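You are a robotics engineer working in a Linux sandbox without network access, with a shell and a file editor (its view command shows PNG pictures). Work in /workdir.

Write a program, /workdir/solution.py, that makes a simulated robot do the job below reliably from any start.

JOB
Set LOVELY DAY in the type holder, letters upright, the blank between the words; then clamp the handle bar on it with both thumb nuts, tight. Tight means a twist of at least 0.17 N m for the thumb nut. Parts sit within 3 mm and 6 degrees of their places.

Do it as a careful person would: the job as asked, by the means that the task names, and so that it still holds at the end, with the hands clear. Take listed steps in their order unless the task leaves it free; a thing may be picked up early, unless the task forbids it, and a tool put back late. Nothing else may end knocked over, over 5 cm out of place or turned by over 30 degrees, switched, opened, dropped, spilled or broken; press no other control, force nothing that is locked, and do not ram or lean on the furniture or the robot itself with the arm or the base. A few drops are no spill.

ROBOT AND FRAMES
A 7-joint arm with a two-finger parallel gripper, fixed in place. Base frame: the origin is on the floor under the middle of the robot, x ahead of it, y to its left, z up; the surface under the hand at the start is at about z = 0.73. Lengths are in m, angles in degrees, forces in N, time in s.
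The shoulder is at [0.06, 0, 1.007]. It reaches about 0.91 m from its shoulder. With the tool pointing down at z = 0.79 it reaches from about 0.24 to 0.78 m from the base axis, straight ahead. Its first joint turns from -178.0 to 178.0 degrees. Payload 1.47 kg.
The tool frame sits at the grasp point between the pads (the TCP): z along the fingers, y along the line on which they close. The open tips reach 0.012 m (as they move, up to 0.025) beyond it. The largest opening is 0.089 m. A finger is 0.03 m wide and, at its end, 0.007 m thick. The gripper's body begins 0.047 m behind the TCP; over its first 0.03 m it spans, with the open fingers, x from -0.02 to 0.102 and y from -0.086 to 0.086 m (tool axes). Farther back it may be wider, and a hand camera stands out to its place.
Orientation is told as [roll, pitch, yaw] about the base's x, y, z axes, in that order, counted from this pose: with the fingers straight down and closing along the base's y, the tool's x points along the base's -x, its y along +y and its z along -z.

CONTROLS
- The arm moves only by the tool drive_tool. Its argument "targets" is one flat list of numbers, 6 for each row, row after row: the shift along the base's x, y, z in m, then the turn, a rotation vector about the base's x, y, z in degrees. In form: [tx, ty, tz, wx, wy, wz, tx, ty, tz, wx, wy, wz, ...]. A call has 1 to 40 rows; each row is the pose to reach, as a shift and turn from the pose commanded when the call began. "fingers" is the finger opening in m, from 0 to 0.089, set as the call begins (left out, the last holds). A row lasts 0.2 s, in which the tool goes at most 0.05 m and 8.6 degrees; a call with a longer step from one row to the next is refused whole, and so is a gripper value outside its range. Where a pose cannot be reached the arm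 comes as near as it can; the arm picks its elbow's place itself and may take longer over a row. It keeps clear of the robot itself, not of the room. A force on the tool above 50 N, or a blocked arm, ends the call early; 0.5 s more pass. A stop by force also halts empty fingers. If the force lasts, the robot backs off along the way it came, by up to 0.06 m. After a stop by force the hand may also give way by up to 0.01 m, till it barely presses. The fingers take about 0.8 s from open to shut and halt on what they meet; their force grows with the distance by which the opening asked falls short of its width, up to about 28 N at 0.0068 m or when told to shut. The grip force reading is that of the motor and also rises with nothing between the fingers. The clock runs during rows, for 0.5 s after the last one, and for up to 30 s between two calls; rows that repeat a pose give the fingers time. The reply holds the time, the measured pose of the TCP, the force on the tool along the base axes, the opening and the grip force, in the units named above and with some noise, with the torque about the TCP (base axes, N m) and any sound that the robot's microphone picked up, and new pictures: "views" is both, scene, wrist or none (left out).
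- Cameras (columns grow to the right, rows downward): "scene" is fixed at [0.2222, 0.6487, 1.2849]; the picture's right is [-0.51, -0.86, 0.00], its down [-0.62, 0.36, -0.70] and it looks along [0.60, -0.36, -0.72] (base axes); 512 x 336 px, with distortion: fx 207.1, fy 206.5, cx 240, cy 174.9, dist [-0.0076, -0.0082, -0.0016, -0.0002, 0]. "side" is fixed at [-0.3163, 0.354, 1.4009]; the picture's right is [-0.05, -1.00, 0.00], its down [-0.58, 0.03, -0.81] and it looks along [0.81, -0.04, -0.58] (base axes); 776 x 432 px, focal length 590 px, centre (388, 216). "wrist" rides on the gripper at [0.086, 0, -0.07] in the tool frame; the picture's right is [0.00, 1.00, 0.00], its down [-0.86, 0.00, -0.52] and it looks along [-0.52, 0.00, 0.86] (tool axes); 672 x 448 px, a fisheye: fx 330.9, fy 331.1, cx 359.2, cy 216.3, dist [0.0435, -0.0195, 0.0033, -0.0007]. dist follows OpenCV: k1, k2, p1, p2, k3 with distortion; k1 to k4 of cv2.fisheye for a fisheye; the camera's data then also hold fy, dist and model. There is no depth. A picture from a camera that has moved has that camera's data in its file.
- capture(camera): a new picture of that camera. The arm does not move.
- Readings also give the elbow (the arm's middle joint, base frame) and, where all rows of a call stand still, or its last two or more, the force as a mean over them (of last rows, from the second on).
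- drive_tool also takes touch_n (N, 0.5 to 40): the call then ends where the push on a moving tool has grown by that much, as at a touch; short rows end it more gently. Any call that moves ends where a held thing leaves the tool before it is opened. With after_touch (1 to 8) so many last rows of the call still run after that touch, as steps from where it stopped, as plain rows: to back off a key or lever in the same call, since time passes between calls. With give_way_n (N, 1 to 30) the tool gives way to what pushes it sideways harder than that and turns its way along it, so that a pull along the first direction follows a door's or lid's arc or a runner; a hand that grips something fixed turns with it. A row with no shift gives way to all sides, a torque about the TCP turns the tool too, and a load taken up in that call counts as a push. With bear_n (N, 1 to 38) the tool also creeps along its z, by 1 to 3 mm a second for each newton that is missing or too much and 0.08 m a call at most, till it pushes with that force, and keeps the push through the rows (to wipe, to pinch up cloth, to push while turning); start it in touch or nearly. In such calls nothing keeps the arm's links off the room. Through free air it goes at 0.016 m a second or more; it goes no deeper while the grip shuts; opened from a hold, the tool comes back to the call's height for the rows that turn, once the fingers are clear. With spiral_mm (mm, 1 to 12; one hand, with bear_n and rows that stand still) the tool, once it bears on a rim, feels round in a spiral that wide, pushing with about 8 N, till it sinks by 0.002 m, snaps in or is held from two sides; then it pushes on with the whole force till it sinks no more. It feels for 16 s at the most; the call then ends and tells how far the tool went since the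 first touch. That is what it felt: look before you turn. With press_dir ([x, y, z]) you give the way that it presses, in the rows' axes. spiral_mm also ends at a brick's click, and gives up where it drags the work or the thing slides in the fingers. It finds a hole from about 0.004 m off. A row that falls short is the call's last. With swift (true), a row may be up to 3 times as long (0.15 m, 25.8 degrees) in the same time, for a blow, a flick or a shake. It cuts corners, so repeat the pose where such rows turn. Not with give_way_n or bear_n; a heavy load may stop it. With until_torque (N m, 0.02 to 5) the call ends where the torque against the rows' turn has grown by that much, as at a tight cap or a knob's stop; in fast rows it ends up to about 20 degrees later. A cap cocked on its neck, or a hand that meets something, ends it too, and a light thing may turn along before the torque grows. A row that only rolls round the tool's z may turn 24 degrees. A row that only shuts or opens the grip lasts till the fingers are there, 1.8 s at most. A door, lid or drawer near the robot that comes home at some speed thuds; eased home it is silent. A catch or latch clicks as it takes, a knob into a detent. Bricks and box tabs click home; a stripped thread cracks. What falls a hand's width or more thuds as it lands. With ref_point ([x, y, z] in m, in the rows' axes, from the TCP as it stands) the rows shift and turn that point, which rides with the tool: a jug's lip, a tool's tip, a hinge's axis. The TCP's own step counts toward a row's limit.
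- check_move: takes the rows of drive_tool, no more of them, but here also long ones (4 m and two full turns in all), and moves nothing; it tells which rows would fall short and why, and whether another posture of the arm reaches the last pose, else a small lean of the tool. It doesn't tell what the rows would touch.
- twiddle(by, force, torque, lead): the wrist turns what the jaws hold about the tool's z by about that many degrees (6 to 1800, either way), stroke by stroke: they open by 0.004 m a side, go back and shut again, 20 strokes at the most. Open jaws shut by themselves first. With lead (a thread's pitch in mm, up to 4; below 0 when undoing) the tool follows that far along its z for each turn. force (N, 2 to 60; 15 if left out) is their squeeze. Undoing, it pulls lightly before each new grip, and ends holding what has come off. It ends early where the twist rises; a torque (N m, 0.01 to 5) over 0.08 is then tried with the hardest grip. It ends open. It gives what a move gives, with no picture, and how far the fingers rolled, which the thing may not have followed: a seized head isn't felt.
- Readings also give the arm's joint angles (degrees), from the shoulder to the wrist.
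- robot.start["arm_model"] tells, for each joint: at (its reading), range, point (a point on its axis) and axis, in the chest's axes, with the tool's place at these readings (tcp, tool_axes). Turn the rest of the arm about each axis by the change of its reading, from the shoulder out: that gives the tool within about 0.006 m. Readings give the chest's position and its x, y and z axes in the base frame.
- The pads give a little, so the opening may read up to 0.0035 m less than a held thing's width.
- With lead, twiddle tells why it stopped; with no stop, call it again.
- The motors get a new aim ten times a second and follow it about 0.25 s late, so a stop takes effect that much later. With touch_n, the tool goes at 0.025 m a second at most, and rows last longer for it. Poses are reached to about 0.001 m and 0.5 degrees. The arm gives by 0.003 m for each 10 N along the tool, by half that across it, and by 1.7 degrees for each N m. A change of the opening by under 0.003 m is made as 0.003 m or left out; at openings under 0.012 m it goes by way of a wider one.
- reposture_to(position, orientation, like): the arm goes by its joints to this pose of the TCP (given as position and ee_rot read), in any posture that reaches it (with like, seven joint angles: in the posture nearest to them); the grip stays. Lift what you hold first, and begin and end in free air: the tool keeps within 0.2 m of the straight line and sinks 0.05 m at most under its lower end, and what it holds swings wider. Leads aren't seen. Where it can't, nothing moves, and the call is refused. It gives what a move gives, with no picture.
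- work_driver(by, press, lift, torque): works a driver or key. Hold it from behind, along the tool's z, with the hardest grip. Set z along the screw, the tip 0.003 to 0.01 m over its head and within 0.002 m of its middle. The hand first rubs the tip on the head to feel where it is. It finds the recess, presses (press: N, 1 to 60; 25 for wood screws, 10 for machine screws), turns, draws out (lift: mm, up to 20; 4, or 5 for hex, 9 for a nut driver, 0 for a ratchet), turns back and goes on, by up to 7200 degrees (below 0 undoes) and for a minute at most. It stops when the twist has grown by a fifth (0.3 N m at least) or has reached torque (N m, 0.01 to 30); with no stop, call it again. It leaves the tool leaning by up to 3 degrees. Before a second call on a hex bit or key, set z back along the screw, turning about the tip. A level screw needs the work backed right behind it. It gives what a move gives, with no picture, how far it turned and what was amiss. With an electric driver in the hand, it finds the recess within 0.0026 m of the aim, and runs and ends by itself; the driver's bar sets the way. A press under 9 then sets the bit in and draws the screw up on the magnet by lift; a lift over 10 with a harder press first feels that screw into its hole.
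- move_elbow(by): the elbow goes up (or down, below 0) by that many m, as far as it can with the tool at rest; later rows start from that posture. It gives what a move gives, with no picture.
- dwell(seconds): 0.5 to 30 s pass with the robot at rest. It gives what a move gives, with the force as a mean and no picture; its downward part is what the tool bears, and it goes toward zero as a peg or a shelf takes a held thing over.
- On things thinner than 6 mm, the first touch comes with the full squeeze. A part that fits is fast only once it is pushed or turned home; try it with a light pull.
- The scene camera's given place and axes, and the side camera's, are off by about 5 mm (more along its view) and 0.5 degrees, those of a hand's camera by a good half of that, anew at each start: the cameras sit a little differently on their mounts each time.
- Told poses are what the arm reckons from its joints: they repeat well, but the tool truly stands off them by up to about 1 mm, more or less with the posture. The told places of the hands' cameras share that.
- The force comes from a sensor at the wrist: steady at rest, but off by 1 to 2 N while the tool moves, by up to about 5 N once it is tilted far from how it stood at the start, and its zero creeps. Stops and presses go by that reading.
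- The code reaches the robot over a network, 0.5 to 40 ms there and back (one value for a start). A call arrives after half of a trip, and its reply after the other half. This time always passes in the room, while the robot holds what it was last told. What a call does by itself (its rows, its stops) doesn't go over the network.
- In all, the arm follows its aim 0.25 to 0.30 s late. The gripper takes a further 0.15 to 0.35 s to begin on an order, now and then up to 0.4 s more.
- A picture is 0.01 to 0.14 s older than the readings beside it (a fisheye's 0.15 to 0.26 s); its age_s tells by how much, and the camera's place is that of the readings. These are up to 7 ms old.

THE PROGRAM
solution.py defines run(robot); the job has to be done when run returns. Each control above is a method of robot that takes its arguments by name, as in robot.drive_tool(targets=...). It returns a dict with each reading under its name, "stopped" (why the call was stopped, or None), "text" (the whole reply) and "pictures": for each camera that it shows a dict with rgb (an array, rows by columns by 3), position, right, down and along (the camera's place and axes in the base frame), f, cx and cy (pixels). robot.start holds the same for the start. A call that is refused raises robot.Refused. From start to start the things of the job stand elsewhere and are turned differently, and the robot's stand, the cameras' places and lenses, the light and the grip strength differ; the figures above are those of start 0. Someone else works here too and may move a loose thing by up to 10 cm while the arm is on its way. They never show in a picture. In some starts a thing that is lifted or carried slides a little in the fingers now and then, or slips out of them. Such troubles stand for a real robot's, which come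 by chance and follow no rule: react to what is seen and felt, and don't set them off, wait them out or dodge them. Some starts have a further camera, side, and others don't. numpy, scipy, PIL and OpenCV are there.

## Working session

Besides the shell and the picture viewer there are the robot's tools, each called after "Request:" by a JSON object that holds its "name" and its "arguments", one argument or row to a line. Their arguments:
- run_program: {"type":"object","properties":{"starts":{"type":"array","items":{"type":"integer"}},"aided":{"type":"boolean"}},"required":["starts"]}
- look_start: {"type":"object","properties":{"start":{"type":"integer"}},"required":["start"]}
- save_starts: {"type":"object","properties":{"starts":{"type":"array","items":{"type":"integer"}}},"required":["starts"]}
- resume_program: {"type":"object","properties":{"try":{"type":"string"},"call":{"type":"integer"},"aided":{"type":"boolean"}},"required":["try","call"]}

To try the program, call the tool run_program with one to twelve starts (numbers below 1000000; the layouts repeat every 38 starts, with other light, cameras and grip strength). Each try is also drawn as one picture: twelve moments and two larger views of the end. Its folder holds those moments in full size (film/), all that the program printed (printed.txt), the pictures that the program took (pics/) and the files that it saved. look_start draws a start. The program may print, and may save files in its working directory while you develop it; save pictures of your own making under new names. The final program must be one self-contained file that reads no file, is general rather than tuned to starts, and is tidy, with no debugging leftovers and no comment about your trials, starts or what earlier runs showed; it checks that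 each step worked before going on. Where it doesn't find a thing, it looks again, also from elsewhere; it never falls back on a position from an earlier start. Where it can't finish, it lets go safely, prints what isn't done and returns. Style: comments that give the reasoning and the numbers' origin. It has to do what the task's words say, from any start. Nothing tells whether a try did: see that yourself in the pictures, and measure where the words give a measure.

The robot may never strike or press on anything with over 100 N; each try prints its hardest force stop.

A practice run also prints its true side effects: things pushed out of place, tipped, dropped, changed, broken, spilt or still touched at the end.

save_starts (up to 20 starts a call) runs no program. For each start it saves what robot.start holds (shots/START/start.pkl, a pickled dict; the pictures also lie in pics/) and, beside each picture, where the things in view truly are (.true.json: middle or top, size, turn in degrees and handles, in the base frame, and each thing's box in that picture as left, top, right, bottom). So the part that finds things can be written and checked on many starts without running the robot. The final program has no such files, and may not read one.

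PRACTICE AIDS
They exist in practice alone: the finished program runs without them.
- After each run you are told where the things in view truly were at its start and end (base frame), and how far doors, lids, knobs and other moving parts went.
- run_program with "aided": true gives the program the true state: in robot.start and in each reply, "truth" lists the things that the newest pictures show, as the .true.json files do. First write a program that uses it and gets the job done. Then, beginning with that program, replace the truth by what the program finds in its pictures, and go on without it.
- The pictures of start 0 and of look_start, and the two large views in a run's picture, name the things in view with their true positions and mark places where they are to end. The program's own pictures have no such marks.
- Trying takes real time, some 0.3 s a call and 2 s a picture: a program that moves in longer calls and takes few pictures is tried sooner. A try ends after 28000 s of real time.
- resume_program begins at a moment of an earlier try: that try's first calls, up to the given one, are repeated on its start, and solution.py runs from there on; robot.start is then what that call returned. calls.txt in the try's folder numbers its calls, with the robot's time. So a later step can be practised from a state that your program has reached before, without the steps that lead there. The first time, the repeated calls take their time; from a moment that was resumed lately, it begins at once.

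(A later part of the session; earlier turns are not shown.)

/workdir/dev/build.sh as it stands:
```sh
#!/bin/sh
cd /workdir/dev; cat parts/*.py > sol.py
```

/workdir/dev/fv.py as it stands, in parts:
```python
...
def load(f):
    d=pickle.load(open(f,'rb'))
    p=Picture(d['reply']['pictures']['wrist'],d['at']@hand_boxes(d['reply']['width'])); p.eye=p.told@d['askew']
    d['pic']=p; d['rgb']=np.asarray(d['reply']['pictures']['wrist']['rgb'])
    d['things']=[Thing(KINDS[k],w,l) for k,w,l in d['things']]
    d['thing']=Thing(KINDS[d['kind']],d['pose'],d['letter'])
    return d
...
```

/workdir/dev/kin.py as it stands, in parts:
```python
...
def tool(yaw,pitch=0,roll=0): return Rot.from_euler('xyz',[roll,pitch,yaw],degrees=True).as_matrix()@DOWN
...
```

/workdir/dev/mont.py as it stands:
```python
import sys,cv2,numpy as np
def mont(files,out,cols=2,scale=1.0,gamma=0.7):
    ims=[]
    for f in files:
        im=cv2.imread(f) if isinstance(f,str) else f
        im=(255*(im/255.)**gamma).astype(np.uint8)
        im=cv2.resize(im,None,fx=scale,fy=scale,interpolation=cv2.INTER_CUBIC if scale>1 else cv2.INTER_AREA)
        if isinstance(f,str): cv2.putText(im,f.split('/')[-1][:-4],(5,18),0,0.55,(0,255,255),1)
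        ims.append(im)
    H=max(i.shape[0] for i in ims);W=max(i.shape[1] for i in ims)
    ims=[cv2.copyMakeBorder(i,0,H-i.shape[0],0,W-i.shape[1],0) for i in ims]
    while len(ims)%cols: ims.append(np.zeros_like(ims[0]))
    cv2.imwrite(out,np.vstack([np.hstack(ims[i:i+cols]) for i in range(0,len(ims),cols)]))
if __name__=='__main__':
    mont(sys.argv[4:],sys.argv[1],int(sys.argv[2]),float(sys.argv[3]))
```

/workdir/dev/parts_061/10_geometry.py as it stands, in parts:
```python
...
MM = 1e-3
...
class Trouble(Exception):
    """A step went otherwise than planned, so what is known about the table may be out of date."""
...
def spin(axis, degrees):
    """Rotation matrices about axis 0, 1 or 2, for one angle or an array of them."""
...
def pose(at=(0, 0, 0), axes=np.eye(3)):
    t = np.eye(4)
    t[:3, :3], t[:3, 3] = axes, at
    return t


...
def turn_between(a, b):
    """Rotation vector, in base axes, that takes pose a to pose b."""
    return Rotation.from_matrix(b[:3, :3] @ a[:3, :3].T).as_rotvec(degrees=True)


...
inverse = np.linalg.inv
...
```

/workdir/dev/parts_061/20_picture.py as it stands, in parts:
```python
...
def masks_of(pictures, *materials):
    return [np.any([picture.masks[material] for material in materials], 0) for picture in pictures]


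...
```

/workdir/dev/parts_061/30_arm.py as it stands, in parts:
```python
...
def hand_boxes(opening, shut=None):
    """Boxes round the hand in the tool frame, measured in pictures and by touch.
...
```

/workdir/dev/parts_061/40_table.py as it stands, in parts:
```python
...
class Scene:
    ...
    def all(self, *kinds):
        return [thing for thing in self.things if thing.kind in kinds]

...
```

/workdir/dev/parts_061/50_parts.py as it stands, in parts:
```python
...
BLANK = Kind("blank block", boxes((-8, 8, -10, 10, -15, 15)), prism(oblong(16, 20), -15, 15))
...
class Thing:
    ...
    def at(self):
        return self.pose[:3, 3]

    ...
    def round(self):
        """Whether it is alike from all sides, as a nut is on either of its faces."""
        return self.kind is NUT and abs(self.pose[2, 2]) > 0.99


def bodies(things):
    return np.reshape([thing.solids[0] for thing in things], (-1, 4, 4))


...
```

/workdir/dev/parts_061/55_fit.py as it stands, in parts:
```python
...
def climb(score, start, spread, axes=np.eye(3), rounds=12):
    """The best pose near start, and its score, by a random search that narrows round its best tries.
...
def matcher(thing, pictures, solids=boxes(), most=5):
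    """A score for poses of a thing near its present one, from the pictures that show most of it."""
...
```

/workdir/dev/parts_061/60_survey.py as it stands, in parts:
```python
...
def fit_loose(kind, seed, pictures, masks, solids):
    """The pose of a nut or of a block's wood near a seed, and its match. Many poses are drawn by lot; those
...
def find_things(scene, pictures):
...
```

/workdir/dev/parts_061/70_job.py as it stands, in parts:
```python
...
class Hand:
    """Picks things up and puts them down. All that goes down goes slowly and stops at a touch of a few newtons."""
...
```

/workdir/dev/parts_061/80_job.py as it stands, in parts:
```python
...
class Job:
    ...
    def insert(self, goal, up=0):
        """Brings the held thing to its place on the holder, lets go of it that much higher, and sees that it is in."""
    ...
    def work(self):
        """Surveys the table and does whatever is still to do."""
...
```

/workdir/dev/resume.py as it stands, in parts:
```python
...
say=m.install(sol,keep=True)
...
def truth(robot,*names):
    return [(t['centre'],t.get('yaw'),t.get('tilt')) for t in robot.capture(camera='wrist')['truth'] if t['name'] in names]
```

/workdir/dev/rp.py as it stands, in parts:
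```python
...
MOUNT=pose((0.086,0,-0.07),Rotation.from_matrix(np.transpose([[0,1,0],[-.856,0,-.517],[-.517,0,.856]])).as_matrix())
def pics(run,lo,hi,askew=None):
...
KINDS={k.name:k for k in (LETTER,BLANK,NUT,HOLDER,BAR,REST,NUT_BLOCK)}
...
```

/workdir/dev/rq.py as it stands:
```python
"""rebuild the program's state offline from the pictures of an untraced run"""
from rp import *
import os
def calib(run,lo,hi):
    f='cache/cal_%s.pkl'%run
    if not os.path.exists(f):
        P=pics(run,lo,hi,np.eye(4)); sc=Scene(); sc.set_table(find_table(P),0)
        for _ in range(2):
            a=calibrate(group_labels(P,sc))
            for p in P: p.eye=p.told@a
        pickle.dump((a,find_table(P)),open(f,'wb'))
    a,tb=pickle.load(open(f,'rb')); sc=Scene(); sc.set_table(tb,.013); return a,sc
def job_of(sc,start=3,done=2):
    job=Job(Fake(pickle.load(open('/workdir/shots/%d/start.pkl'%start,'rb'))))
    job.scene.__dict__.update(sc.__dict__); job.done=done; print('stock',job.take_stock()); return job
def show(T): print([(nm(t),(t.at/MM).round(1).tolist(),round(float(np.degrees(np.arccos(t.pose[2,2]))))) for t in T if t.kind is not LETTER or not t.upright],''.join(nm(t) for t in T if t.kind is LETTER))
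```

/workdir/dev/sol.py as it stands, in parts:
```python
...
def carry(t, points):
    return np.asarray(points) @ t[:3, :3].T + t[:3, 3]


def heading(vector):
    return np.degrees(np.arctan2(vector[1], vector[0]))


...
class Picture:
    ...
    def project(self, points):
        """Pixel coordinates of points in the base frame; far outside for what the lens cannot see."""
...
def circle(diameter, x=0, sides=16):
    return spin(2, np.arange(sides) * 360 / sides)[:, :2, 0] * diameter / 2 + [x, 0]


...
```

View /workdir/dev/v282b.png

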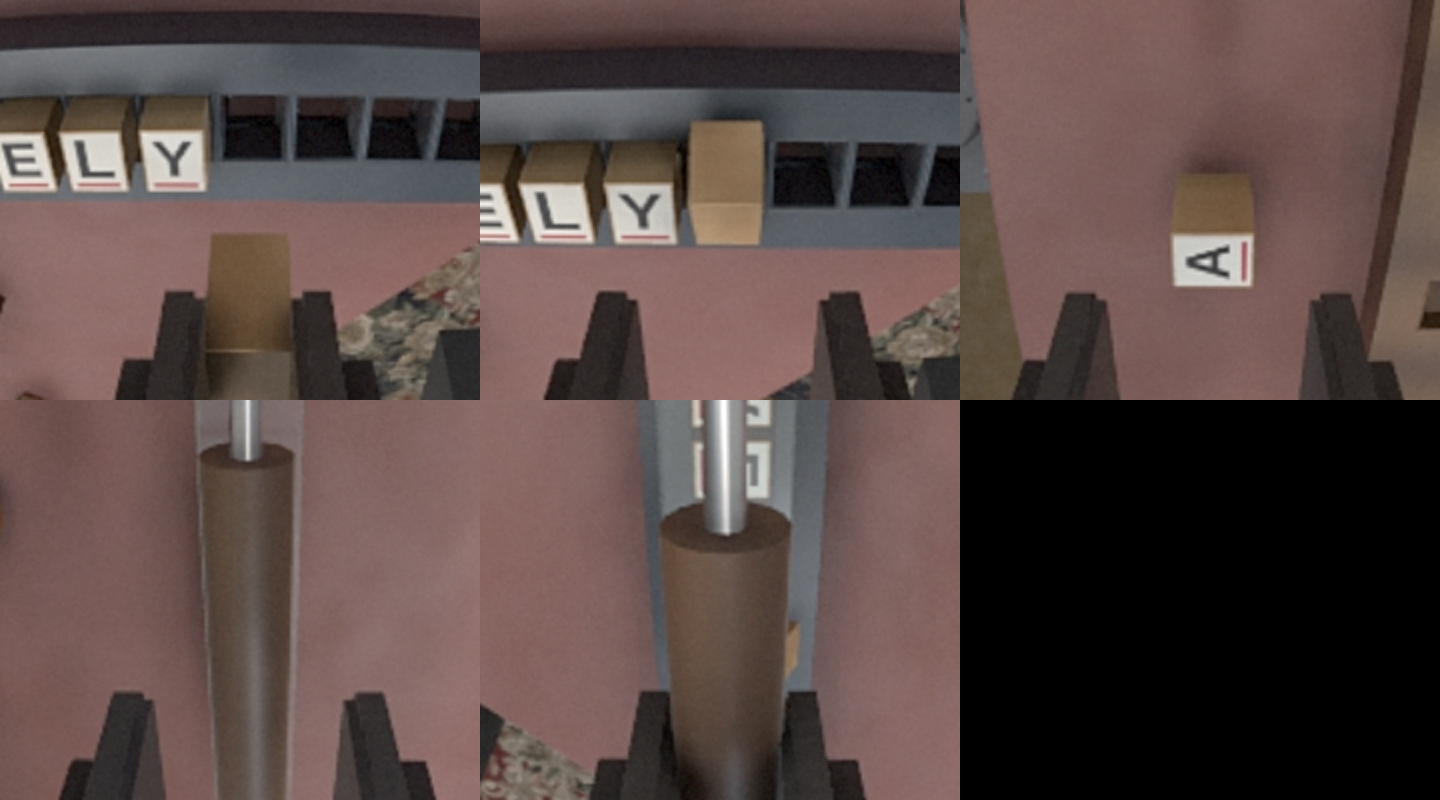

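View /workdir/dev/v282c.png

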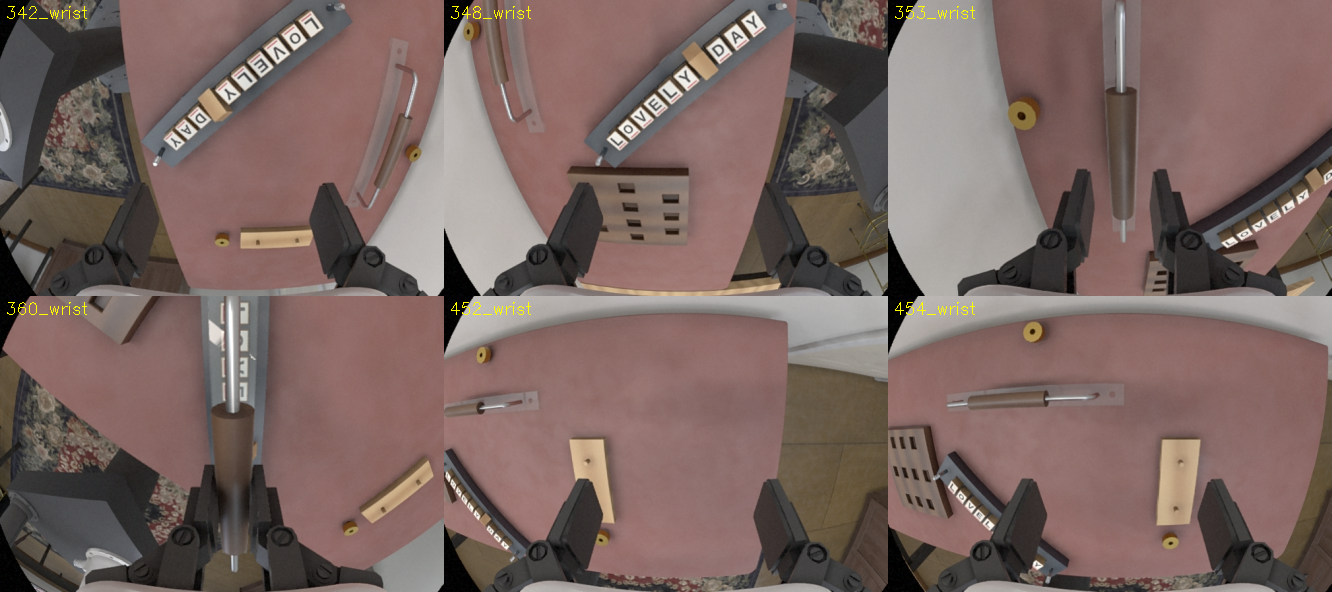

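```bash
cd /workdir/dev && export OMP_NUM_THREADS=1 OPENBLAS_NUM_THREADS=1; python3 - <<'E'
import glob,re,numpy as np
a=[];b=[]
for t in glob.glob('/workdir/runs/04[6-9]*/trace.txt'):
    L=open(t).read().split('\n')
    for i,l in enumerate(L):
        m=re.search(r'refit _ m ([\d.]+)',l)
        if m:
            if 'eased' in L[i-1]: a.append(float(m[1]))
            elif 'refit Y' in L[i-1] and 'refit D' in L[i+1]: b.append(float(m[1]))
print('insert',sorted(a)); print('proof',sorted(b))
E
cat > q16.py <<'E'
from rq import *
run='061_start282'
a,sc=calib(run,15,57)
P=pics(run,452,520,a); print(len(P))
T=find_things(sc,P[:15]); show(T); sc.things=T
pickle.dump([(t.kind.name,t.pose,t.letter) for t in T],open('cache/things282.pkl','wb'))
b=sc.all(BLANK)[0]; others=bodies([t for t in T if t is not b])
for name,Q in (('insert',pics(run,279,279,a)),('proof',pics(run,342,348,a)),('survey',P[:15])):
    w,m=climb(matcher(b,Q,others),b.pose,[.7,.7,0,0,0,0]); print(name,'seated',round(m,2),((w-b.pose)[:3,3]/MM).round(1))
    w,m=fit_loose(BLANK,b.at+8*MM*Z,Q,masks_of(Q,'wood','rubber','white'),others); print('   free',round(m,2),(inverse(b.pose)@w)[:3,3]/MM,turn_between(np.eye(4),inverse(b.pose)@w))
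E
python3 q16.py
```

```text
insert [0.63, 0.63, 0.67, 0.67, 0.67, 0.67, 0.68, 0.68, 0.68, 0.69, 0.69, 0.7, 0.7, 0.7, 0.7, 0.7, 0.71, 0.71, 0.71, 0.71, 0.72, 0.72, 0.72, 0.72, 0.72, 0.72, 0.73, 0.73, 0.73, 0.73, 0.74, 0.74, 0.75, 0.75]
proof [0.71, 0.72, 0.73, 0.73, 0.73, 0.73, 0.74, 0.74, 0.74, 0.74, 0.74, 0.74, 0.74, 0.75, 0.75, 0.75, 0.75, 0.75, 0.75, 0.75, 0.75, 0.76, 0.76, 0.76, 0.76, 0.76, 0.76, 0.76, 0.77, 0.77, 0.77, 0.77, 0.77]
19
[('holder', [358.3, 338.0, 730.0], 0), ('rest', [266.8, 532.1, 730.0], 0), ('block', [602.7, 195.9, 730.0], 0), ('bar', [543.2, 424.5, 730.0], 0), ('_', [356.6, 308.0, 749.5], 0), ('nut', [615.8, 464.6, 738.5], 0), ('nut', [532.8, 128.1, 738.5], 0)] LOLVYYEDA
insert seated 0.58 [0.6 0.3 0. ]
   free 0.7 [-0.   -7.79 17.29] [180.    1.2   0. ]
proof seated 0.53 [-0.6  0.4  0. ]
   free 0.76 [ 0.37 -2.5   7.06] [-111.12    0.32    0.57]
survey seated 0.52 [-0.1 -0.5  0. ]
   free 0.67 [-0.92 -2.3  10.37] [-94.97  89.53  61.24]
```

```bash
cd /workdir/dev && export OMP_NUM_THREADS=1 OPENBLAS_NUM_THREADS=1; python3 - <<'E'
import glob,re,numpy as np
R=[]
for t in sorted(glob.glob('/workdir/runs/0[34]*/trace.txt')):
    L=open(t).read().split('\n')
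    for i,l in enumerate(L):
        m=re.search(r'held (\S+) ERR \[(.*?)\] yaw (\S+) tilt (\S+)/(\S+)',l)
        if m and m[4]!='None':
            e=np.array(m[2].split(),float); R.append((t.split('/')[3],m[1],e,float(m[4]),float(m[5])))
print(len(R))
for r in R:
    if (abs(r[3]-r[4])>4 or np.linalg.norm(r[2])>3.5) and np.linalg.norm(r[2])<25 and r[4]==0: print(r[0],r[1],r[2],r[3],end=' | ')
E
cat > q17.py <<'E'
from rq import *
run='061_start282'
a,sc=calib(run,15,57)
T=[Thing(KINDS[k],w,l) for k,w,l in pickle.load(open('cache/things282.pkl','rb'))]
b=[t for t in T if t.kind is BLANK][0]
p=pics(run,201,201,a)[0]; tool=p.told@inverse(MOUNT); p.hand=tool@hand_boxes(.016)
print('tool',tool[:3,3]/MM,'tilt',np.degrees(np.arccos(-tool[2,2])),'seat',b.at/MM)
im=p.rgb.copy()
best=[]
for r in range(-40,41,10):
  for dz in (-20,-25,-30):
    w=pose([*b.at[:2],tool[2,3]+dz*MM],b.pose[:3,:3]@spin(0,r))
    best.append(climb(matcher(Thing(BLANK,w),[p]),w,[0.3,3,3,4,0,0],b.pose[:3,:3]))
for w,m in sorted(best,key=lambda x:-x[1])[:5]: print(round(m,2),(inverse(b.pose)@w)[:3,3]/MM,turn_between(np.eye(4),inverse(b.pose)@w),(inverse(tool)@w)[:3,3]/MM)
E
python3 q17.py
```

```text
1002
032_start41 A [-0.8 -0.2  3.7] 0.0 | 039_start119 bar [ 1.3 -1.6  3.7] 0.0 | 039_start126 bar [-0.6  0.8  5. ] 0.0 | 042_start129 _ [-0.5  0.5  0.1] 180.0 | 042_start129 _ [0.5 0.5 0.1] 180.0 | 048_start189 bar [-1.7 -0.1  3.1] 0.0 | tool [362.05 308.33 845.02] tilt 12.12325698521093 seat [356.58 308.04 749.5 ]
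0.45 [ 0.13  2.27 63.27] [ 0.92  0.   -0.  ] [-0.78  0.54 33.15]
0.45 [ 0.14  2.41 63.19] [ 0.95  0.   -0.  ] [-0.89  0.54 33.26]
0.45 [ 0.17  2.48 63.15] [ 0.99  0.   -0.  ] [-0.96  0.51 33.32]
0.45 [ 0.11  2.16 63.33] [ 0.9  0.  -0. ] [-0.68  0.56 33.07]
0.45 [ 0.1   1.98 63.43] [ 0.97  0.   -0.  ] [-0.53  0.57 32.93]
```

```bash
cd /workdir && cat dev/mkdev.sh dev/wrapper.py; sed -n 140,172p runs/061_start282/calls.txt | awk '{printf "%s:%s%s ",$1,$2,substr($4,1,1)}'; cat > solution.py <<'E'
import sys; sys.path.insert(0,'/workdir/dev')
from resume import *
def run(robot):
    job=Job(robot)
    _ease=Hand.ease_in
    def ease(self,tool,up):
        if self.held.kind is BLANK:
            _l=self.arm.line
            def line(*a,**k):
                r=_l(*a,**k)
                if not k: say('      truth',truth(robot,'blank block'),self.arm.at[:3,3]*1e3)
                return r
            self.arm.line=line
            say('      truth',truth(robot,'blank block','type holder'))
            _ease(self,tool,up); raise Trouble('stop')
        _ease(self,tool,up)
    Hand.ease_in=ease
    try: job.work()
    except Trouble as t: print(t)
E
```

```text
#!/bin/sh
cd /workdir/dev; sh build.sh
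{ cat sol.py; grep -v "sys.path.insert" trace.py; cat <<'X'
import sys,pickle,time,os
class _G:
    def __getattr__(s,k): return globals()[k]
    def __setattr__(s,k,v): globals()[k]=v
install(_G(),keep=True)
X
} > ../solution.py
import sys; sys.path.insert(0,'/workdir/dev')
import importlib.util as u
sp=u.spec_from_file_location('devtrace','/workdir/dev/trace.py'); m=u.module_from_spec(sp); sp.loader.exec_module(m)
import sol
m.install(sol,keep=True)
sol.MISHAPS=12
run=sol.run
140:252.2r 141:253.8r 142:254.7d 143:256.1d 144:258.6d 145:259.7d 146:261.3d 147:262.0d 148:263.7r 149:265.3r 150:266.6d 151:269.1d 152:270.7d 153:271.8d 154:273.1d 155:274.5d 156:276.1d 157:277.6r 158:279.0r 159:280.6r 160:281.4d 161:282.8d 162:285.5d 163:286.8d 164:288.4d 165:289.1d 166:290.7r 167:292.2r 168:293.6r 169:295.1r 170:296.6r 171:297.9d 172:300.4d 
```

Request:
{"name": "run_program", "arguments": {
  "starts": [282],
  "aided": true
}}

```text
start 282: the program ran to its end; ended at 297 s after 172 calls; force stops 0; side effects: type blank is still touched; picture: runs/062_start282/film.png
truly, at the start (base frame, m): type holder middle [0.359, 0.339, 0.756], turned -93.0 degrees; letter block middle [0.181, 0.429, 0.747], turned 137.0 degrees; letter block middle [0.294, 0.679, 0.747], turned -38.0 degrees; letter block middle [0.452, 0.447, 0.747], turned 156.0 degrees; blank block middle [0.417, 0.613, 0.745], turned 126.0 degrees; letter block middle [0.07, 0.504, 0.747], turned 18.0 degrees; letter block middle [0.107, 0.573, 0.747], turned -28.0 degrees; letter block middle [0.199, 0.398, 0.747], turned 137.0 degrees; letter block middle [0.525, 0.525, 0.747], turned -100.0 degrees; letter block middle [0.414, 0.491, 0.747], turned -120.0 degrees; letter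 block middle [0.573, 0.514, 0.747], turned -124.0 degrees; handle bar middle [0.543, 0.425, 0.757], turned -45.0 degrees; thumb nut middle [0.616, 0.465, 0.738], turned -34.0 degrees; thumb nut middle [0.533, 0.129, 0.738], turned -106.0 degrees; nut block middle [0.603, 0.196, 0.741], turned -45.0 degrees
truly, at the end (base frame, m): type holder middle [0.358, 0.339, 0.756], turned -93.0 degrees; letter block middle [0.181, 0.429, 0.747], turned 137.0 degrees; letter block middle [0.357, 0.328, 0.748], turned -93.0 degrees; letter block middle [0.36, 0.369, 0.748], turned -93.0 degrees; blank block middle [0.356, 0.309, 0.761], turned -93.0 degrees; letter block middle [0.363, 0.428, 0.748], turned -93.0 degrees; letter block middle [0.107, 0.573, 0.747], turned -28.0 degrees; letter block middle [0.362, 0.408, 0.748], turned -93.0 degrees; letter block middle [0.525, 0.525, 0.747], turned -100.0 degrees; letter block middle [0.361, 0.388, 0.748], turned -93.0 degrees; letter block middle [0.359, 0.349, 0.748], turned -93.0 degrees; handle bar middle [0.543, 0.425, 0.757], turned -45.0 degrees; thumb nut middle [0.616, 0.465, 0.738], turned -34.0 degrees; thumb nut middle [0.533, 0.129, 0.738], turned -106.0 degrees; type rest middle [0.267, 0.532, 0.739], turned -45.0 degrees; nut block middle [0.603, 0.196, 0.741], turned -45.0 degrees
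stop
```

```bash
cd /workdir && cp dev/sol_061.py solution.py; cut -c1-190 runs/062_start282/trace.txt | tail -32; python3 - <<'E'
import glob,re,numpy as np
from collections import Counter
C=Counter(); 
for t in sorted(glob.glob('/workdir/runs/04[2-9]*/trace.txt')):
    n=0;p=0;sank=[]
    for l in open(t):
        if 'PICK' in l: n=p=0; sank=[]
        if 'lower short' in l: n+=1
        if 'PRESS (8' in l: p+=1; sank.append(re.search(r'sank (\S+)',l)[1])
        if 'eased' in l:
            C[(n-1)//2,p]+=1
            if p: print(t.split('/')[3],(n-1)//2,sank,l.split('xy')[0].strip(),end=' | ')
print(); print(sorted(C.items()))
E
```

```text
  201    lower short 1.0 xy [0.5 0.2] tilt 0 [-0.7 -0.9  2.7] 
  201    eased -0.0 up 0 xy [0.5 0.2] [-0.7 -0.9  2.7] grip 20.6
  205    refit E m 0.97 d [-0.2  0.2  0.0] r [0.0 0.0 0.0] ERR [-0.9 -0.3 -0.2] yaw -0 tilt 0/0
  205 PICK L [572.8 513.9 746.7] tilt 24 grip [-1.5  0.0 32.6] w 20
  217    refit L m 0.88 d [ 0.5 -0.4  0.0] r [0.0 0.0 0.1] ERR [ 0.3 -0.4 -0.3] yaw -0 tilt 0/0
  220    lower short 0.2 xy [-0.0  0.2] tilt 24 [ 0.2 -0.3 -0.1] 
  227    held L ERR [-0.3 -0.4  2.7] yaw -0 tilt 0/0 toolx [-0.1 -0.9 -0.4]
  227    refit holder m 0.74 d [0.3 0.3 0.0] r [ 0.0  0.0 -0.1] ERR [ 0.0 -0.1  0.0] yaw -0 tilt 0/0
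  230    lower short 0.2 xy [-0.2  0.0] tilt 24 [ 0.0 -0.1 -0.1] 
  231    lower short 0.0 xy [ 0.2 -0.3] tilt 24 [ 0.0 -0.1 -0.1] 
  231    eased 8.0 up 9 xy [ 0.2 -0.3] [ 0.0 -0.1 -0.1] grip 21.0
  234    refit L m 0.97 d [ 0.3 -0.0  0.0] r [0.0 0.0 0.0] ERR [-0.1 -0.2 -0.2] yaw -0 tilt 0/0
  234 PICK Y [293.4 679.1 746.7] tilt 0 grip [ 6.0  0.0 30.8] w 20
  248    refit Y m 0.98 d [ 0.0 -0.6  0.0] r [ 0.0  0.0 -0.1] ERR [-0.6 -0.5 -0.3] yaw -0 tilt 0/0
  251    lower short 0.5 xy [-0.1  0.2] tilt 0 [0.3 0.3 0.4] 
  259    held Y ERR [ 0.2  0.4 -0.3] yaw -0 tilt 0/0 toolx [0.1 1.0 0.0]
  259    refit holder m 0.88 d [-0.5 -0.3  0.0] r [ 0.0  0.0 -0.2] ERR [-0.4 -0.5  0.0] yaw -0 tilt 0/0
  261    lower short 0.3 xy [ 0.3 -0.2] tilt 0 [-0.1  0.1  0.0] 
  263    lower short 1.1 xy [ 0.5 -0.1] tilt 0 [0.8 1.7 0.7] 
  263    eased 0.1 up 0 xy [ 0.5 -0.1] [0.8 1.7 0.7] grip 21.4
  267    refit Y m 0.98 d [ 0.0 -0.5  0.0] r [0.0 0.0 0.0] ERR [-0.0  0.1 -0.2] yaw -0 tilt 0/0
  267 PICK _ [417.6 612.9 745.0] tilt 12 grip [ 1.4  0.0 30.8] w 16
  275    refit _ m 0.53 d [-0.4 -0.9  0.0] r [0.0 0.0 0.1] ERR [ 0.2 -1.0 -0.0] yaw -0 tilt 0/0
  278    lower short -0.2 xy [-0.1 -0.2] tilt 12 [-0.2  0.1  0.2] 
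  290    held _ ERR [ 0.4 -0.5 -0.2] yaw -0 tilt 0/0 toolx [ 1.0 -0.1 -0.2]
  290    refit holder m 0.89 d [0.1 0.6 0.0] r [0.0 0.0 0.3] ERR [-0.4  0.1  0.0] yaw -0 tilt 0/0
  290       truth [([0.358, 0.339, 0.756], -93.0, 0), ([0.355, 0.309, 0.815], -93.0, 0)]
  293    lower short 0.2 xy [-0.5  0.4] tilt 12 [-0.1  0.1 -0.1] 
  294    lower short 3.5 xy [ 1.0 -0.1] tilt 12 [ 2.5 -0.4 -0.8] stopped in row 1: the force on the tool 
  296    PRESS (8,) {} sank 3.7 [ 0.2 -2.8  6.7] 
  297       truth [([0.356, 0.309, 0.761], -93.0, 0)] [362.1 309.2 791.3]
  297    eased 11.6 up 12 xy [1.0 0.3] [ 2.9 -0.6 -1.4] grip 21.6
042_start127 0 ['10.8'] 175    eased 0.4 up 0 | 042_start127 0 ['0.1', '14.8'] 218    eased 1.1 up 0 | 042_start127 0 ['14.3'] 327    eased 0.2 up 0 | 042_start127 0 ['0.9', '14.8'] 370    eased 2.7 up 0 | 042_start128 0 ['7.7'] 204    eased 8.7 up 9 | 042_start129 0 ['15.2'] 154    eased -0.3 up 0 | 042_start134 0 ['14.4'] 272    eased 0.1 up 0 | 042_start134 0 ['14.4'] 324    eased 0.0 up 0 | 042_start137 0 ['0.0', '17.0'] 206    eased 0.5 up 0 | 042_start137 0 ['15.3'] 312    eased -0.2 up 0 | 042_start139 0 ['13.8', '0.7'] 140    eased 2.2 up 0 | 042_start139 0 ['11.6'] 459    eased -0.2 up 0 | 042_start139 0 ['15.9'] 484    eased -0.2 up 0 | 042_start139 0 ['5.7'] 507    eased -0.0 up 0 | 042_start139 0 ['7.6'] 533    eased -0.1 up 0 | 042_start143 0 ['7.1'] 172    eased -0.1 up 0 | 042_start143 0 ['14.9'] 286    eased -0.4 up 0 | 042_start144 0 ['14.6'] 262    eased -0.2 up 0 | 042_start144 0 ['9.7'] 290    eased 0.5 up 0 | 042_start144 0 ['6.3'] 319    eased 8.6 up 12 | 042_start144 0 ['11.5'] 351    eased 4.2 up 9 | 042_start147 0 ['12.5'] 204    eased -0.4 up 0 | 042_start149 0 ['14.8'] 140    eased 0.0 up 0 | 042_start149 0 ['10.2'] 174    eased 4.4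 up 12 | 042_start149 0 ['0.1'] 405    eased 2.1 up 0 | 042_start159 0 ['14.5'] 188    eased 0.1 up 0 | 042_start159 0 ['0.0'] 426    eased 2.3 up 0 | 042_start159 0 ['5.3'] 513    eased -0.5 up 0 | 043_start152 0 ['15.2'] 114    eased -0.6 up 0 | 043_start152 0 ['0.1', '3.6'] 154    eased 10.1 up 12 | 043_start152 0 ['0.1', '7.8'] 975    eased 7.5 up 12 | 043_start152 0 ['-0.1', '3.4'] 1093    eased 11.3 up 12 | 043_start168 0 ['3.9'] 489    eased 10.8 up 12 | 043_start169 0 ['15.4'] 118    eased 0.4 up 0 | 043_start169 0 ['9.7'] 223    eased 0.2 up 0 | 043_start170 0 ['14.5'] 154    eased 0.3 up 9 | 043_start170 0 ['0.0', '14.6'] 239    eased 1.2 up 0 | 043_start170 0 ['0.0', '15.3'] 267    eased 0.9 up 0 | 043_start170 0 ['14.4'] 309    eased -0.0 up 9 | 043_start171 0 ['0.1'] 385    eased 2.1 up 0 | 043_start171 0 ['15.3'] 473    eased 1.9 up 0 | 043_start174 0 ['15.3'] 196    eased -0.3 up 0 | 043_start174 0 ['15.2'] 265    eased -0.3 up 0 | 043_start174 0 ['13.1', '2.8'] 293    eased 0.1 up 0 | 043_start176 0 ['12.0'] 234    eased -0.1 up 0 | 043_start176 0 ['10.9'] 308    eased 0.1 up 0 | 043_start178 0 ['9.2'] 198    eased -0.0 up 0 | 043_start179 0 ['3.7'] 168    eased -0.2 up 0 | 043_start179 0 ['15.1'] 215    eased -0.1 up 0 | 043_start179 0 ['15.1'] 264    eased -0.3 up 0 | 043_start179 0 ['12.0'] 290    eased -0.5 up 0 | 043_start180 0 ['0.1', '15.2'] 321    eased -0.3 up 0 | 043_start183 0 ['2.4'] 245    eased 0.3 up 0 | 043_start184 0 ['15.2'] 799    eased -0.5 up 0 | 043_start184 0 ['14.4'] 892    eased 0.5 up 0 | 043_start184 0 ['14.8'] 923    eased -0.1 up 0 | 046_start152 1 ['6.5'] 345    eased 8.0 up 12 | 046_start172 1 ['14.9'] 258    eased 0.7 up 0 | 046_start172 2 ['0.1'] 286    eased -0.0 up 0 | 046_start172 1 ['3.7', '11.6'] 396    eased 1.9 up 0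 | 046_start172 1 ['15.1'] 450    eased 0.8 up 0 | 046_start177 1 ['10.7'] 204    eased 0.2 up 0 | 046_start177 1 ['11.9'] 283    eased 0.5 up 0 | 046_start177 1 ['12.9'] 1219    eased -0.0 up 0 | 046_start177 1 ['10.0'] 1240    eased 0.8 up 0 | 046_start177 1 ['14.7'] 1422    eased 0.8 up 0 | 046_start177 3 ['0.0', '3.3', '0.0', '15.6'] 1464    eased 2.6 up 0 | 046_start177 1 ['10.8'] 1518    eased 0.2 up 0 | 046_start177 1 ['11.6'] 1572    eased 1.0 up 0 | 046_start182 1 ['14.5'] 697    eased 0.3 up 0 | 046_start182 1 ['0.0'] 724    eased 2.6 up 0 | 046_start184 1 ['15.2'] 446    eased 2.8 up 0 | 046_start184 1 ['15.3'] 483    eased -0.1 up 0 | 046_start184 1 ['15.2'] 717    eased 0.2 up 0 | 046_start184 3 ['0.1', '2.4', '0.0'] 752    eased -0.2 up 0 | 046_start184 1 ['15.0', '0.0'] 779    eased 4.6 up 0 | 046_start186 1 ['11.8', '3.5'] 139    eased 2.6 up 0 | 046_start186 2 ['0.1'] 210    eased 0.6 up 0 | 046_start186 2 ['0.1'] 298    eased 0.4 up 0 | 046_start186 1 ['14.5'] 325    eased 0.6 up 0 | 046_start186 1 ['14.3'] 414    eased 0.1 up 0 | 046_start188 1 ['15.8'] 116    eased 0.1 up 0 | 046_start188 1 ['3.9'] 198    eased 0.0 up 0 | 046_start190 5 ['0.0', '0.1', '0.1', '0.1'] 463    eased 14.0 up 12 | 046_start190 4 ['0.7', '0.1', '0.0', '1.1'] 512    eased 12.0 up 12 | 048_start154 2 ['0.2', '14.7'] 370    eased -0.1 up 0 | 048_start177 2 ['1.1', '0.1', '13.9'] 348    eased 5.1 up 0 | 048_start190 1 ['0.7'] 140    eased 13.4 up 0 | 048_start190 6 ['0.2', '0.1', '0.1', '0.1', '0.2', '4.0'] 354    eased 10.5 up 12 | 048_start190 3 ['0.2', '0.1'] 522    eased 14.3 up 12 | 048_start190 2 ['0.1'] 558    eased 11.3 up 12 | 048_start192 1 ['14.9'] 133    eased 1.3 up 0 | 048_start192 8 ['-0.1', '0.0', '0.0', '-0.1', '0.4', '0.1', '0.1', '13.7'] 255    eased 5.2 up 0 |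 048_start192 2 ['0.0'] 370    eased 0.2 up 0 | 048_start192 1 ['15.0'] 426    eased -0.2 up 0 | 048_start200 1 ['4.1', '10.4'] 358    eased 0.6 up 0 | 048_start203 3 ['0.4', '0.2', '13.7', '2.6'] 390    eased -0.2 up 0 | 048_start204 1 ['14.4'] 293    eased 0.1 up 0 | 048_start204 2 ['0.3'] 446    eased -0.1 up 0 | 048_start204 1 ['0.3'] 469    eased 14.4 up 0 | 048_start204 1 ['14.6'] 496    eased -0.4 up 0 | 048_start210 1 ['14.6'] 524    eased 2.2 up 0 | 048_start210 1 ['14.6'] 611    eased 0.0 up 0 | 048_start210 1 ['3.7', '0.0'] 704    eased 3.3 up 0 | 048_start210 1 ['9.3'] 773    eased 1.9 up 0 | 048_start223 1 ['14.7'] 176    eased 0.2 up 0 | 048_start223 1 ['14.5'] 255    eased -0.3 up 0 | 048_start223 3 ['0.2', '0.2', '14.4'] 426    eased -0.1 up 0 | 048_start227 1 ['12.0'] 395    eased 6.4 up 9 | 049_start228 1 ['0.3'] 139    eased 13.9 up 0 | 049_start228 1 ['3.8'] 217    eased 11.3 up 12 | 049_start228 3 ['0.1', '-0.2'] 342    eased 10.2 up 12 | 049_start228 3 ['0.0', '0.2'] 381    eased 10.6 up 12 | 049_start228 1 ['3.8'] 504    eased 10.9 up 12 | 049_start229 1 ['14.5'] 190    eased 2.5 up 0 | 049_start229 1 ['14.7'] 221    eased 0.7 up 0 | 049_start229 1 ['14.6'] 279    eased -0.3 up 0 | 049_start229 2 ['0.0'] 334    eased 0.1 up 0 | 049_start229 2 ['0.1', '15.1'] 363    eased -0.3 up 0 | 049_start230 1 ['10.3'] 211    eased -0.3 up 0 | 049_start230 1 ['15.1'] 295    eased -0.2 up 0 | 049_start230 1 ['14.8'] 355    eased 0.3 up 0 | 049_start230 1 ['14.6'] 386    eased -0.0 up 0 | 049_start231 1 ['11.1'] 175    eased 2.1 up 0 | 049_start231 1 ['15.7'] 309    eased 3.0 up 0 | 049_start231 1 ['14.9'] 339    eased 0.4 up 9 | 049_start232 1 ['15.3'] 119    eased 0.4 up 0 | 049_start232 1 ['15.0'] 200    eased 5.1 up 0 | 049_start232 1 ['15.0'] 353    eased 3.2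 up 0 | 049_start233 1 ['0.0'] 269    eased 2.5 up 0 | 049_start235 1 ['15.2'] 343    eased 0.2 up 0 | 049_start235 1 ['15.4'] 392    eased -0.2 up 0 | 049_start235 1 ['14.6'] 448    eased -0.1 up 0 | 049_start236 3 ['0.8', '0.1', '11.1', '5.2'] 172    eased -0.1 up 0 | 049_start236 1 ['7.4'] 232    eased 0.9 up 0 | 049_start236 1 ['15.7'] 294    eased -0.5 up 0 | 049_start236 1 ['4.5'] 324    eased 1.4 up 0 | 049_start236 1 ['14.9'] 383    eased 1.1 up 0 | 049_start236 1 ['5.3', '10.7'] 420    eased 0.7 up 0 | 049_start237 1 ['14.6'] 132    eased -0.4 up 0 | 049_start237 1 ['14.6'] 181    eased 0.0 up 0 | 049_start237 3 ['2.9', '0.0'] 226    eased 11.1 up 12 | 049_start237 1 ['4.2', '11.0'] 256    eased 1.4 up 0 | 049_start237 3 ['0.1', '0.0', '14.6'] 299    eased 2.2 up 0 | 049_start237 3 ['0.1', '0.0', '14.0'] 413    eased 3.7 up 0 | 049_start239 3 ['0.0', '0.9', '12.3', '3.2'] 143    eased 0.4 up 0 | 049_start239 3 ['0.6', '0.0', '15.0'] 187    eased -0.6 up 0 | 049_start239 3 ['0.4', '0.6'] 230    eased 8.4 up 9 | 049_start239 3 ['0.8', '0.3', '8.1', '8.0'] 270    eased -0.3 up 0 | 049_start239 1 ['14.6'] 378    eased 0.9 up 0 | 049_start239 3 ['0.5', '0.0'] 425    eased -0.5 up 0 | 049_start239 1 ['14.9'] 452    eased 0.1 up 9 | 
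[((0, 0), 187), ((0, 1), 45), ((0, 2), 11), ((1, 0), 246), ((1, 1), 59), ((1, 2), 7), ((2, 1), 7), ((2, 2), 2), ((2, 3), 1), ((3, 2), 6), ((3, 3), 5), ((3, 4), 5), ((4, 4), 1), ((5, 4), 1), ((6, 6), 1), ((8, 8), 1)]
```

```bash
cd /workdir && sed -n 236,262p runs/061_start282/calls.txt | awk '{printf "%s:%s%s ",$1,$2,substr($4,1,1)}'; cat > solution.py <<'E'
def run(robot):
    r=robot.capture(camera='wrist')
    print(r['position'],r['ee_rot'],r['width'],[(t['name'],t['centre'],t.get('yaw'),t.get('tilt')) for t in r['truth'] if t['name'] in ('blank block','type holder')])
E
```

```text
236:372.9d 237:374.9d 238:375.6d 239:376.4d 240:377.1d 241:378.5d 242:379.6d 243:380.8d 244:382.1d 245:383.8d 246:386.0r 247:387.4r 248:388.9r 249:390.2d 250:392.8d 251:394.9d 252:396.5d 253:397.8r 254:399.1r 255:400.5d 256:403.0d 257:404.6d 258:405.7d 259:407.1d 260:408.4d 261:409.6d 262:411.6r 
```

Request:
{"name": "resume_program", "arguments": {
  "try": "061_start282",
  "call": 172,
  "aided": true
}}

```text
start 282: the program crashed; ended at 300 s after 1 calls; force stops 0; side effects: type blank is still touched; picture: runs/063_start282/film.png
truly, at the start (base frame, m): type holder middle [0.359, 0.339, 0.756], turned -93.0 degrees; letter block middle [0.181, 0.429, 0.747], turned 137.0 degrees; letter block middle [0.294, 0.679, 0.747], turned -38.0 degrees; letter block middle [0.452, 0.447, 0.747], turned 156.0 degrees; blank block middle [0.417, 0.613, 0.745], turned 126.0 degrees; letter block middle [0.07, 0.504, 0.747], turned 18.0 degrees; letter block middle [0.107, 0.573, 0.747], turned -28.0 degrees; letter block middle [0.199, 0.398, 0.747], turned 137.0 degrees; letter block middle [0.525, 0.525, 0.747], turned -100.0 degrees; letter block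 middle [0.414, 0.491, 0.747], turned -120.0 degrees; letter block middle [0.573, 0.514, 0.747], turned -124.0 degrees; handle bar middle [0.543, 0.425, 0.757], turned -45.0 degrees; thumb nut middle [0.616, 0.465, 0.738], turned -34.0 degrees; thumb nut middle [0.533, 0.129, 0.738], turned -106.0 degrees; nut block middle [0.603, 0.196, 0.741], turned -45.0 degrees
truly, at the end (base frame, m): type holder middle [0.358, 0.339, 0.756], turned -93.0 degrees; letter block middle [0.181, 0.429, 0.747], turned 137.0 degrees; letter block middle [0.358, 0.328, 0.748], turned -93.0 degrees; letter block middle [0.36, 0.369, 0.748], turned -93.0 degrees; blank block middle [0.355, 0.309, 0.771], turned -93.0 degrees; letter block middle [0.363, 0.429, 0.748], turned -93.0 degrees; letter block middle [0.107, 0.573, 0.747], turned -28.0 degrees; letter block middle [0.362, 0.408, 0.748], turned -93.0 degrees; letter block middle [0.525, 0.525, 0.747], turned -100.0 degrees; letter block middle [0.361, 0.388, 0.748], turned -93.0 degrees; letter block middle [0.359, 0.349, 0.748], turned -93.0 degrees; handle bar middle [0.543, 0.425, 0.757], turned -45.0 degrees; thumb nut middle [0.616, 0.465, 0.738], turned -34.0 degrees; thumb nut middle [0.533, 0.129, 0.738], turned -106.0 degrees; type rest middle [0.267, 0.532, 0.739], turned -45.0 degrees; nut block middle [0.603, 0.196, 0.741], turned -45.0 degrees
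Traceback (most recent call last):
  File "solution.py", line 3, in run
    print(r['position'],r['ee_rot'],r['width'],[(t['name'],t['centre'],t.get('yaw'),t.get('tilt')) for t in r['truth'] if t['name'] in ('blank block','type holder')])
          ~^^^^^^^^^^^^
KeyError: 'position'
```

Request:
{"name": "resume_program", "arguments": {
  "try": "061_start282",
  "call": 244,
  "aided": true
}}

```text
start 282: the program crashed; ended at 382 s after 1 calls; force stops 0; side effects: none; picture: runs/064_start282/film.png
truly, at the start (base frame, m): type holder middle [0.359, 0.339, 0.756], turned -93.0 degrees; letter block middle [0.181, 0.429, 0.747], turned 137.0 degrees; letter block middle [0.294, 0.679, 0.747], turned -38.0 degrees; letter block middle [0.452, 0.447, 0.747], turned 156.0 degrees; blank block middle [0.417, 0.613, 0.745], turned 126.0 degrees; letter block middle [0.07, 0.504, 0.747], turned 18.0 degrees; letter block middle [0.107, 0.573, 0.747], turned -28.0 degrees; letter block middle [0.199, 0.398, 0.747], turned 137.0 degrees; letter block middle [0.525, 0.525, 0.747], turned -100.0 degrees; letter block middle [0.414, 0.491, 0.747], turned -120.0 degrees; letter block middle [0.573, 0.514, 0.747], turned -124.0 degrees; handle bar middle [0.543, 0.425, 0.757], turned -45.0 degrees; thumb nut middle [0.616, 0.465, 0.738], turned -34.0 degrees; thumb nut middle [0.533, 0.129, 0.738], turned -106.0 degrees; nut block middle [0.603, 0.196, 0.741], turned -45.0 degrees
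truly, at the end (base frame, m): type holder middle [0.359, 0.339, 0.756], turned -93.0 degrees; letter block middle [0.181, 0.429, 0.747], turned 137.0 degrees; letter block middle [0.358, 0.328, 0.748], turned -93.0 degrees; letter block middle [0.36, 0.369, 0.748], turned -93.0 degrees; blank block middle [0.359, 0.308, 0.758], turned -93.0 degrees; letter block middle [0.363, 0.429, 0.748], turned -93.0 degrees; letter block middle [0.107, 0.573, 0.747], turned -28.0 degrees; letter block middle [0.362, 0.408, 0.748], turned -93.0 degrees; letter block middle [0.525, 0.525, 0.747], turned -100.0 degrees; letter block middle [0.361, 0.388, 0.748], turned -93.0 degrees; letter block middle [0.359, 0.349, 0.748], turned -93.0 degrees; handle bar middle [0.543, 0.425, 0.757], turned -45.0 degrees; thumb nut middle [0.616, 0.465, 0.738], turned -34.0 degrees; thumb nut middle [0.533, 0.129, 0.738], turned -106.0 degrees; type rest middle [0.267, 0.532, 0.739], turned -45.0 degrees; nut block middle [0.603, 0.196, 0.741], turned -45.0 degrees
Traceback (most recent call last):
  File "solution.py", line 3, in run
    print(r['position'],r['ee_rot'],r['width'],[(t['name'],t['centre'],t.get('yaw'),t.get('tilt')) for t in r['truth'] if t['name'] in ('blank block','type holder')])
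          ~^^^^^^^^^^^^
KeyError: 'position'
```

```bash
cd /workdir && cp dev/sol_061.py solution.py; python3 - <<'E'
import glob,re,numpy as np
R={}
for t in sorted(glob.glob('/workdir/runs/04[2-9]*/trace.txt')):
    L=open(t).read().split('\n')
    for i,l in enumerate(L[:-1]):
        m=re.search(r'PICK (\S+) \[.*?\] tilt (\d+)',l); n=re.search(r'refit (\S+) m (\S+) d \[(.*?)\].*ERR \[(.*?)\] yaw \S+ tilt 0/0',L[i+1])
        if m and n:
            d=np.array(n[3].split(),float)[:2]; e=np.array(n[4].split(),float)[:2]
            if np.linalg.norm(e)<6 and np.linalg.norm(e-d)<6: R.setdefault(m[1] if m[1] in('_','nut','bar','holder') else 'let',[]).append((float(n[2]),np.linalg.norm(e-d),np.linalg.norm(e),int(m[2])))
for k,v in R.items():
    v=np.array(v); print(k,len(v),'match',np.percentile(v[:,0],[0,10,50]).round(2),'before',np.percentile(v[:,1],[50,90,100]).round(1),'after',np.percentile(v[:,2],[50,90,100]).round(1))
v=np.array(R['_']); print(v[np.argsort(-v[:,2])[:8]].round(2))
E
cd dev; export OMP_NUM_THREADS=1 OPENBLAS_NUM_THREADS=1; sed -n 690,700p sol.py >/dev/null; sed -n '/^def edge_match/,/^def label_match/p' sol.py; cat > q18.py <<'E'
from rq import *
from mont import mont
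run='061_start282'
a,sc=calib(run,15,57)
P=pics(run,15,57,a); T=find_things(sc,P); b=[t for t in T if t.kind is BLANK][0]; print(b.at/MM,heading(b.pose[:3,0]))
p=pics(run,190,190,a)[0]
sc_=matcher(b,[p]); w,m=climb(sc_,b.pose,[1.5,1.5,0,0,0,3]); print(m,w[:3,3]/MM,(inverse(b.pose)@w)[:3,3]/MM)
print(np.round(sc_(np.array([b.pose@pose((0,y*MM,0)) for y in np.arange(-4,4.1,.5)])),2))
im=cv2.resize(p.rgb[...,::-1],None,fx=8,fy=8,interpolation=cv2.INTER_CUBIC); im0=im.copy()
for ww,c in ((b.pose,(0,255,0)),(w,(0,0,255))):
    for u in p.project(carry(ww,BLANK.edges[:,:3])): cv2.circle(im,tuple(np.int32((u+.5)*8)),2,c,-1)
x,y=np.int32(p.project(b.at)*8); mont([i[y-330:y+330,x-220:x+220] for i in (im0,im)],'v282d.png',2)
E
python3 q18.py
```

```text
let 565 match [0.61 0.95 0.97] before [0.7 1.3 2.7] after [0.7 1.4 3.6]
_ 60 match [0.44 0.48 0.53] before [0.8 1.3 2.4] after [0.7 1.5 2.5]
bar 72 match [0.35 0.38 0.48] before [0.8 1.6 2.4] after [1.1 2.  2.7]
nut 120 match [0.38 0.54 0.66] before [0.7 1.5 2.4] after [0.7 1.3 2.4]
holder 4 match [0.39 0.4  0.42] before [1.  1.2 1.3] after [0.4 0.5 0.5]
[[ 0.52  0.2   2.47 12.  ]
 [ 0.53  0.61  2.12  0.  ]
 [ 0.54  2.24  1.9   0.  ]
 [ 0.51  2.4   1.78 12.  ]
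 [ 0.52  1.14  1.63  0.  ]
 [ 0.51  0.92  1.5   0.  ]
 [ 0.53  1.17  1.49 12.  ]
 [ 0.56  0.8   1.39  0.  ]]
def edge_match(edges, poses, picture):
    """For each pose, the mean contrast (0 to 1) across those edges of a part that face the camera."""
    point, along, face, other_face, radius = np.split(edges, [3, 6, 9, 12], axis=1)
    eye = np.einsum("kji,kj->ki", poses[:, :3, :3], picture.eye[:3, 3] - poses[:, :3, 3])
    view = eye[:, None] - point
    facing = np.maximum((view * face).sum(2), (view * other_face).sum(2)) > 0
    point = point + radius * unit(np.cross(along, view)) if radius.any() else point
    uv = picture.project(spread_out(poses, point))
    u, v = unit(picture.project(spread_out(poses, point + along * MM)) - uv).transpose(2, 0, 1)
    contrast = np.sqrt(abs((lookup(picture.edges, uv) * np.dstack([u * u, u * v, v * v])).sum(2)))
    contrast /= contrast + 0.15             # a glaring edge is not to outweigh all the faint ones
    return (contrast * facing).sum(1) / (facing.sum(1) + 1)


def label_match(letter, poses, picture):
[417.55 612.79 744.75] 125.02647317565845
0.5237181348433582 [417.38 612.77 744.75] [0.08 0.15 0.  ]
[0.36 0.35 0.36 0.37 0.38 0.4  0.44 0.49 0.51 0.51 0.48 0.43 0.38 0.35 0.34 0.34 0.34]
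```

View /workdir/dev/v282d.png

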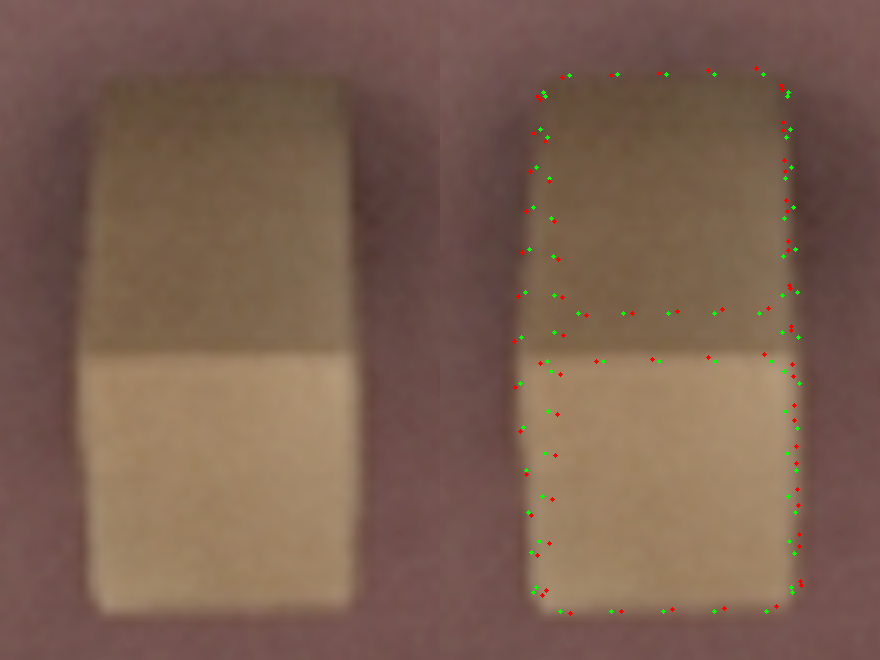

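```bash
cd /workdir && cat > solution.py <<'E'
def run(robot):
    r=robot.capture(camera='wrist'); s=robot.start
    print(s['position'],s['ee_rot'],s['width'],s['contact_force'],s['moment'],[(t['name'],t['centre'],t.get('yaw'),t.get('tilt')) for t in r['truth'] if t['name'] in ('blank block','type holder')])
E
```

```text
(no output)
```

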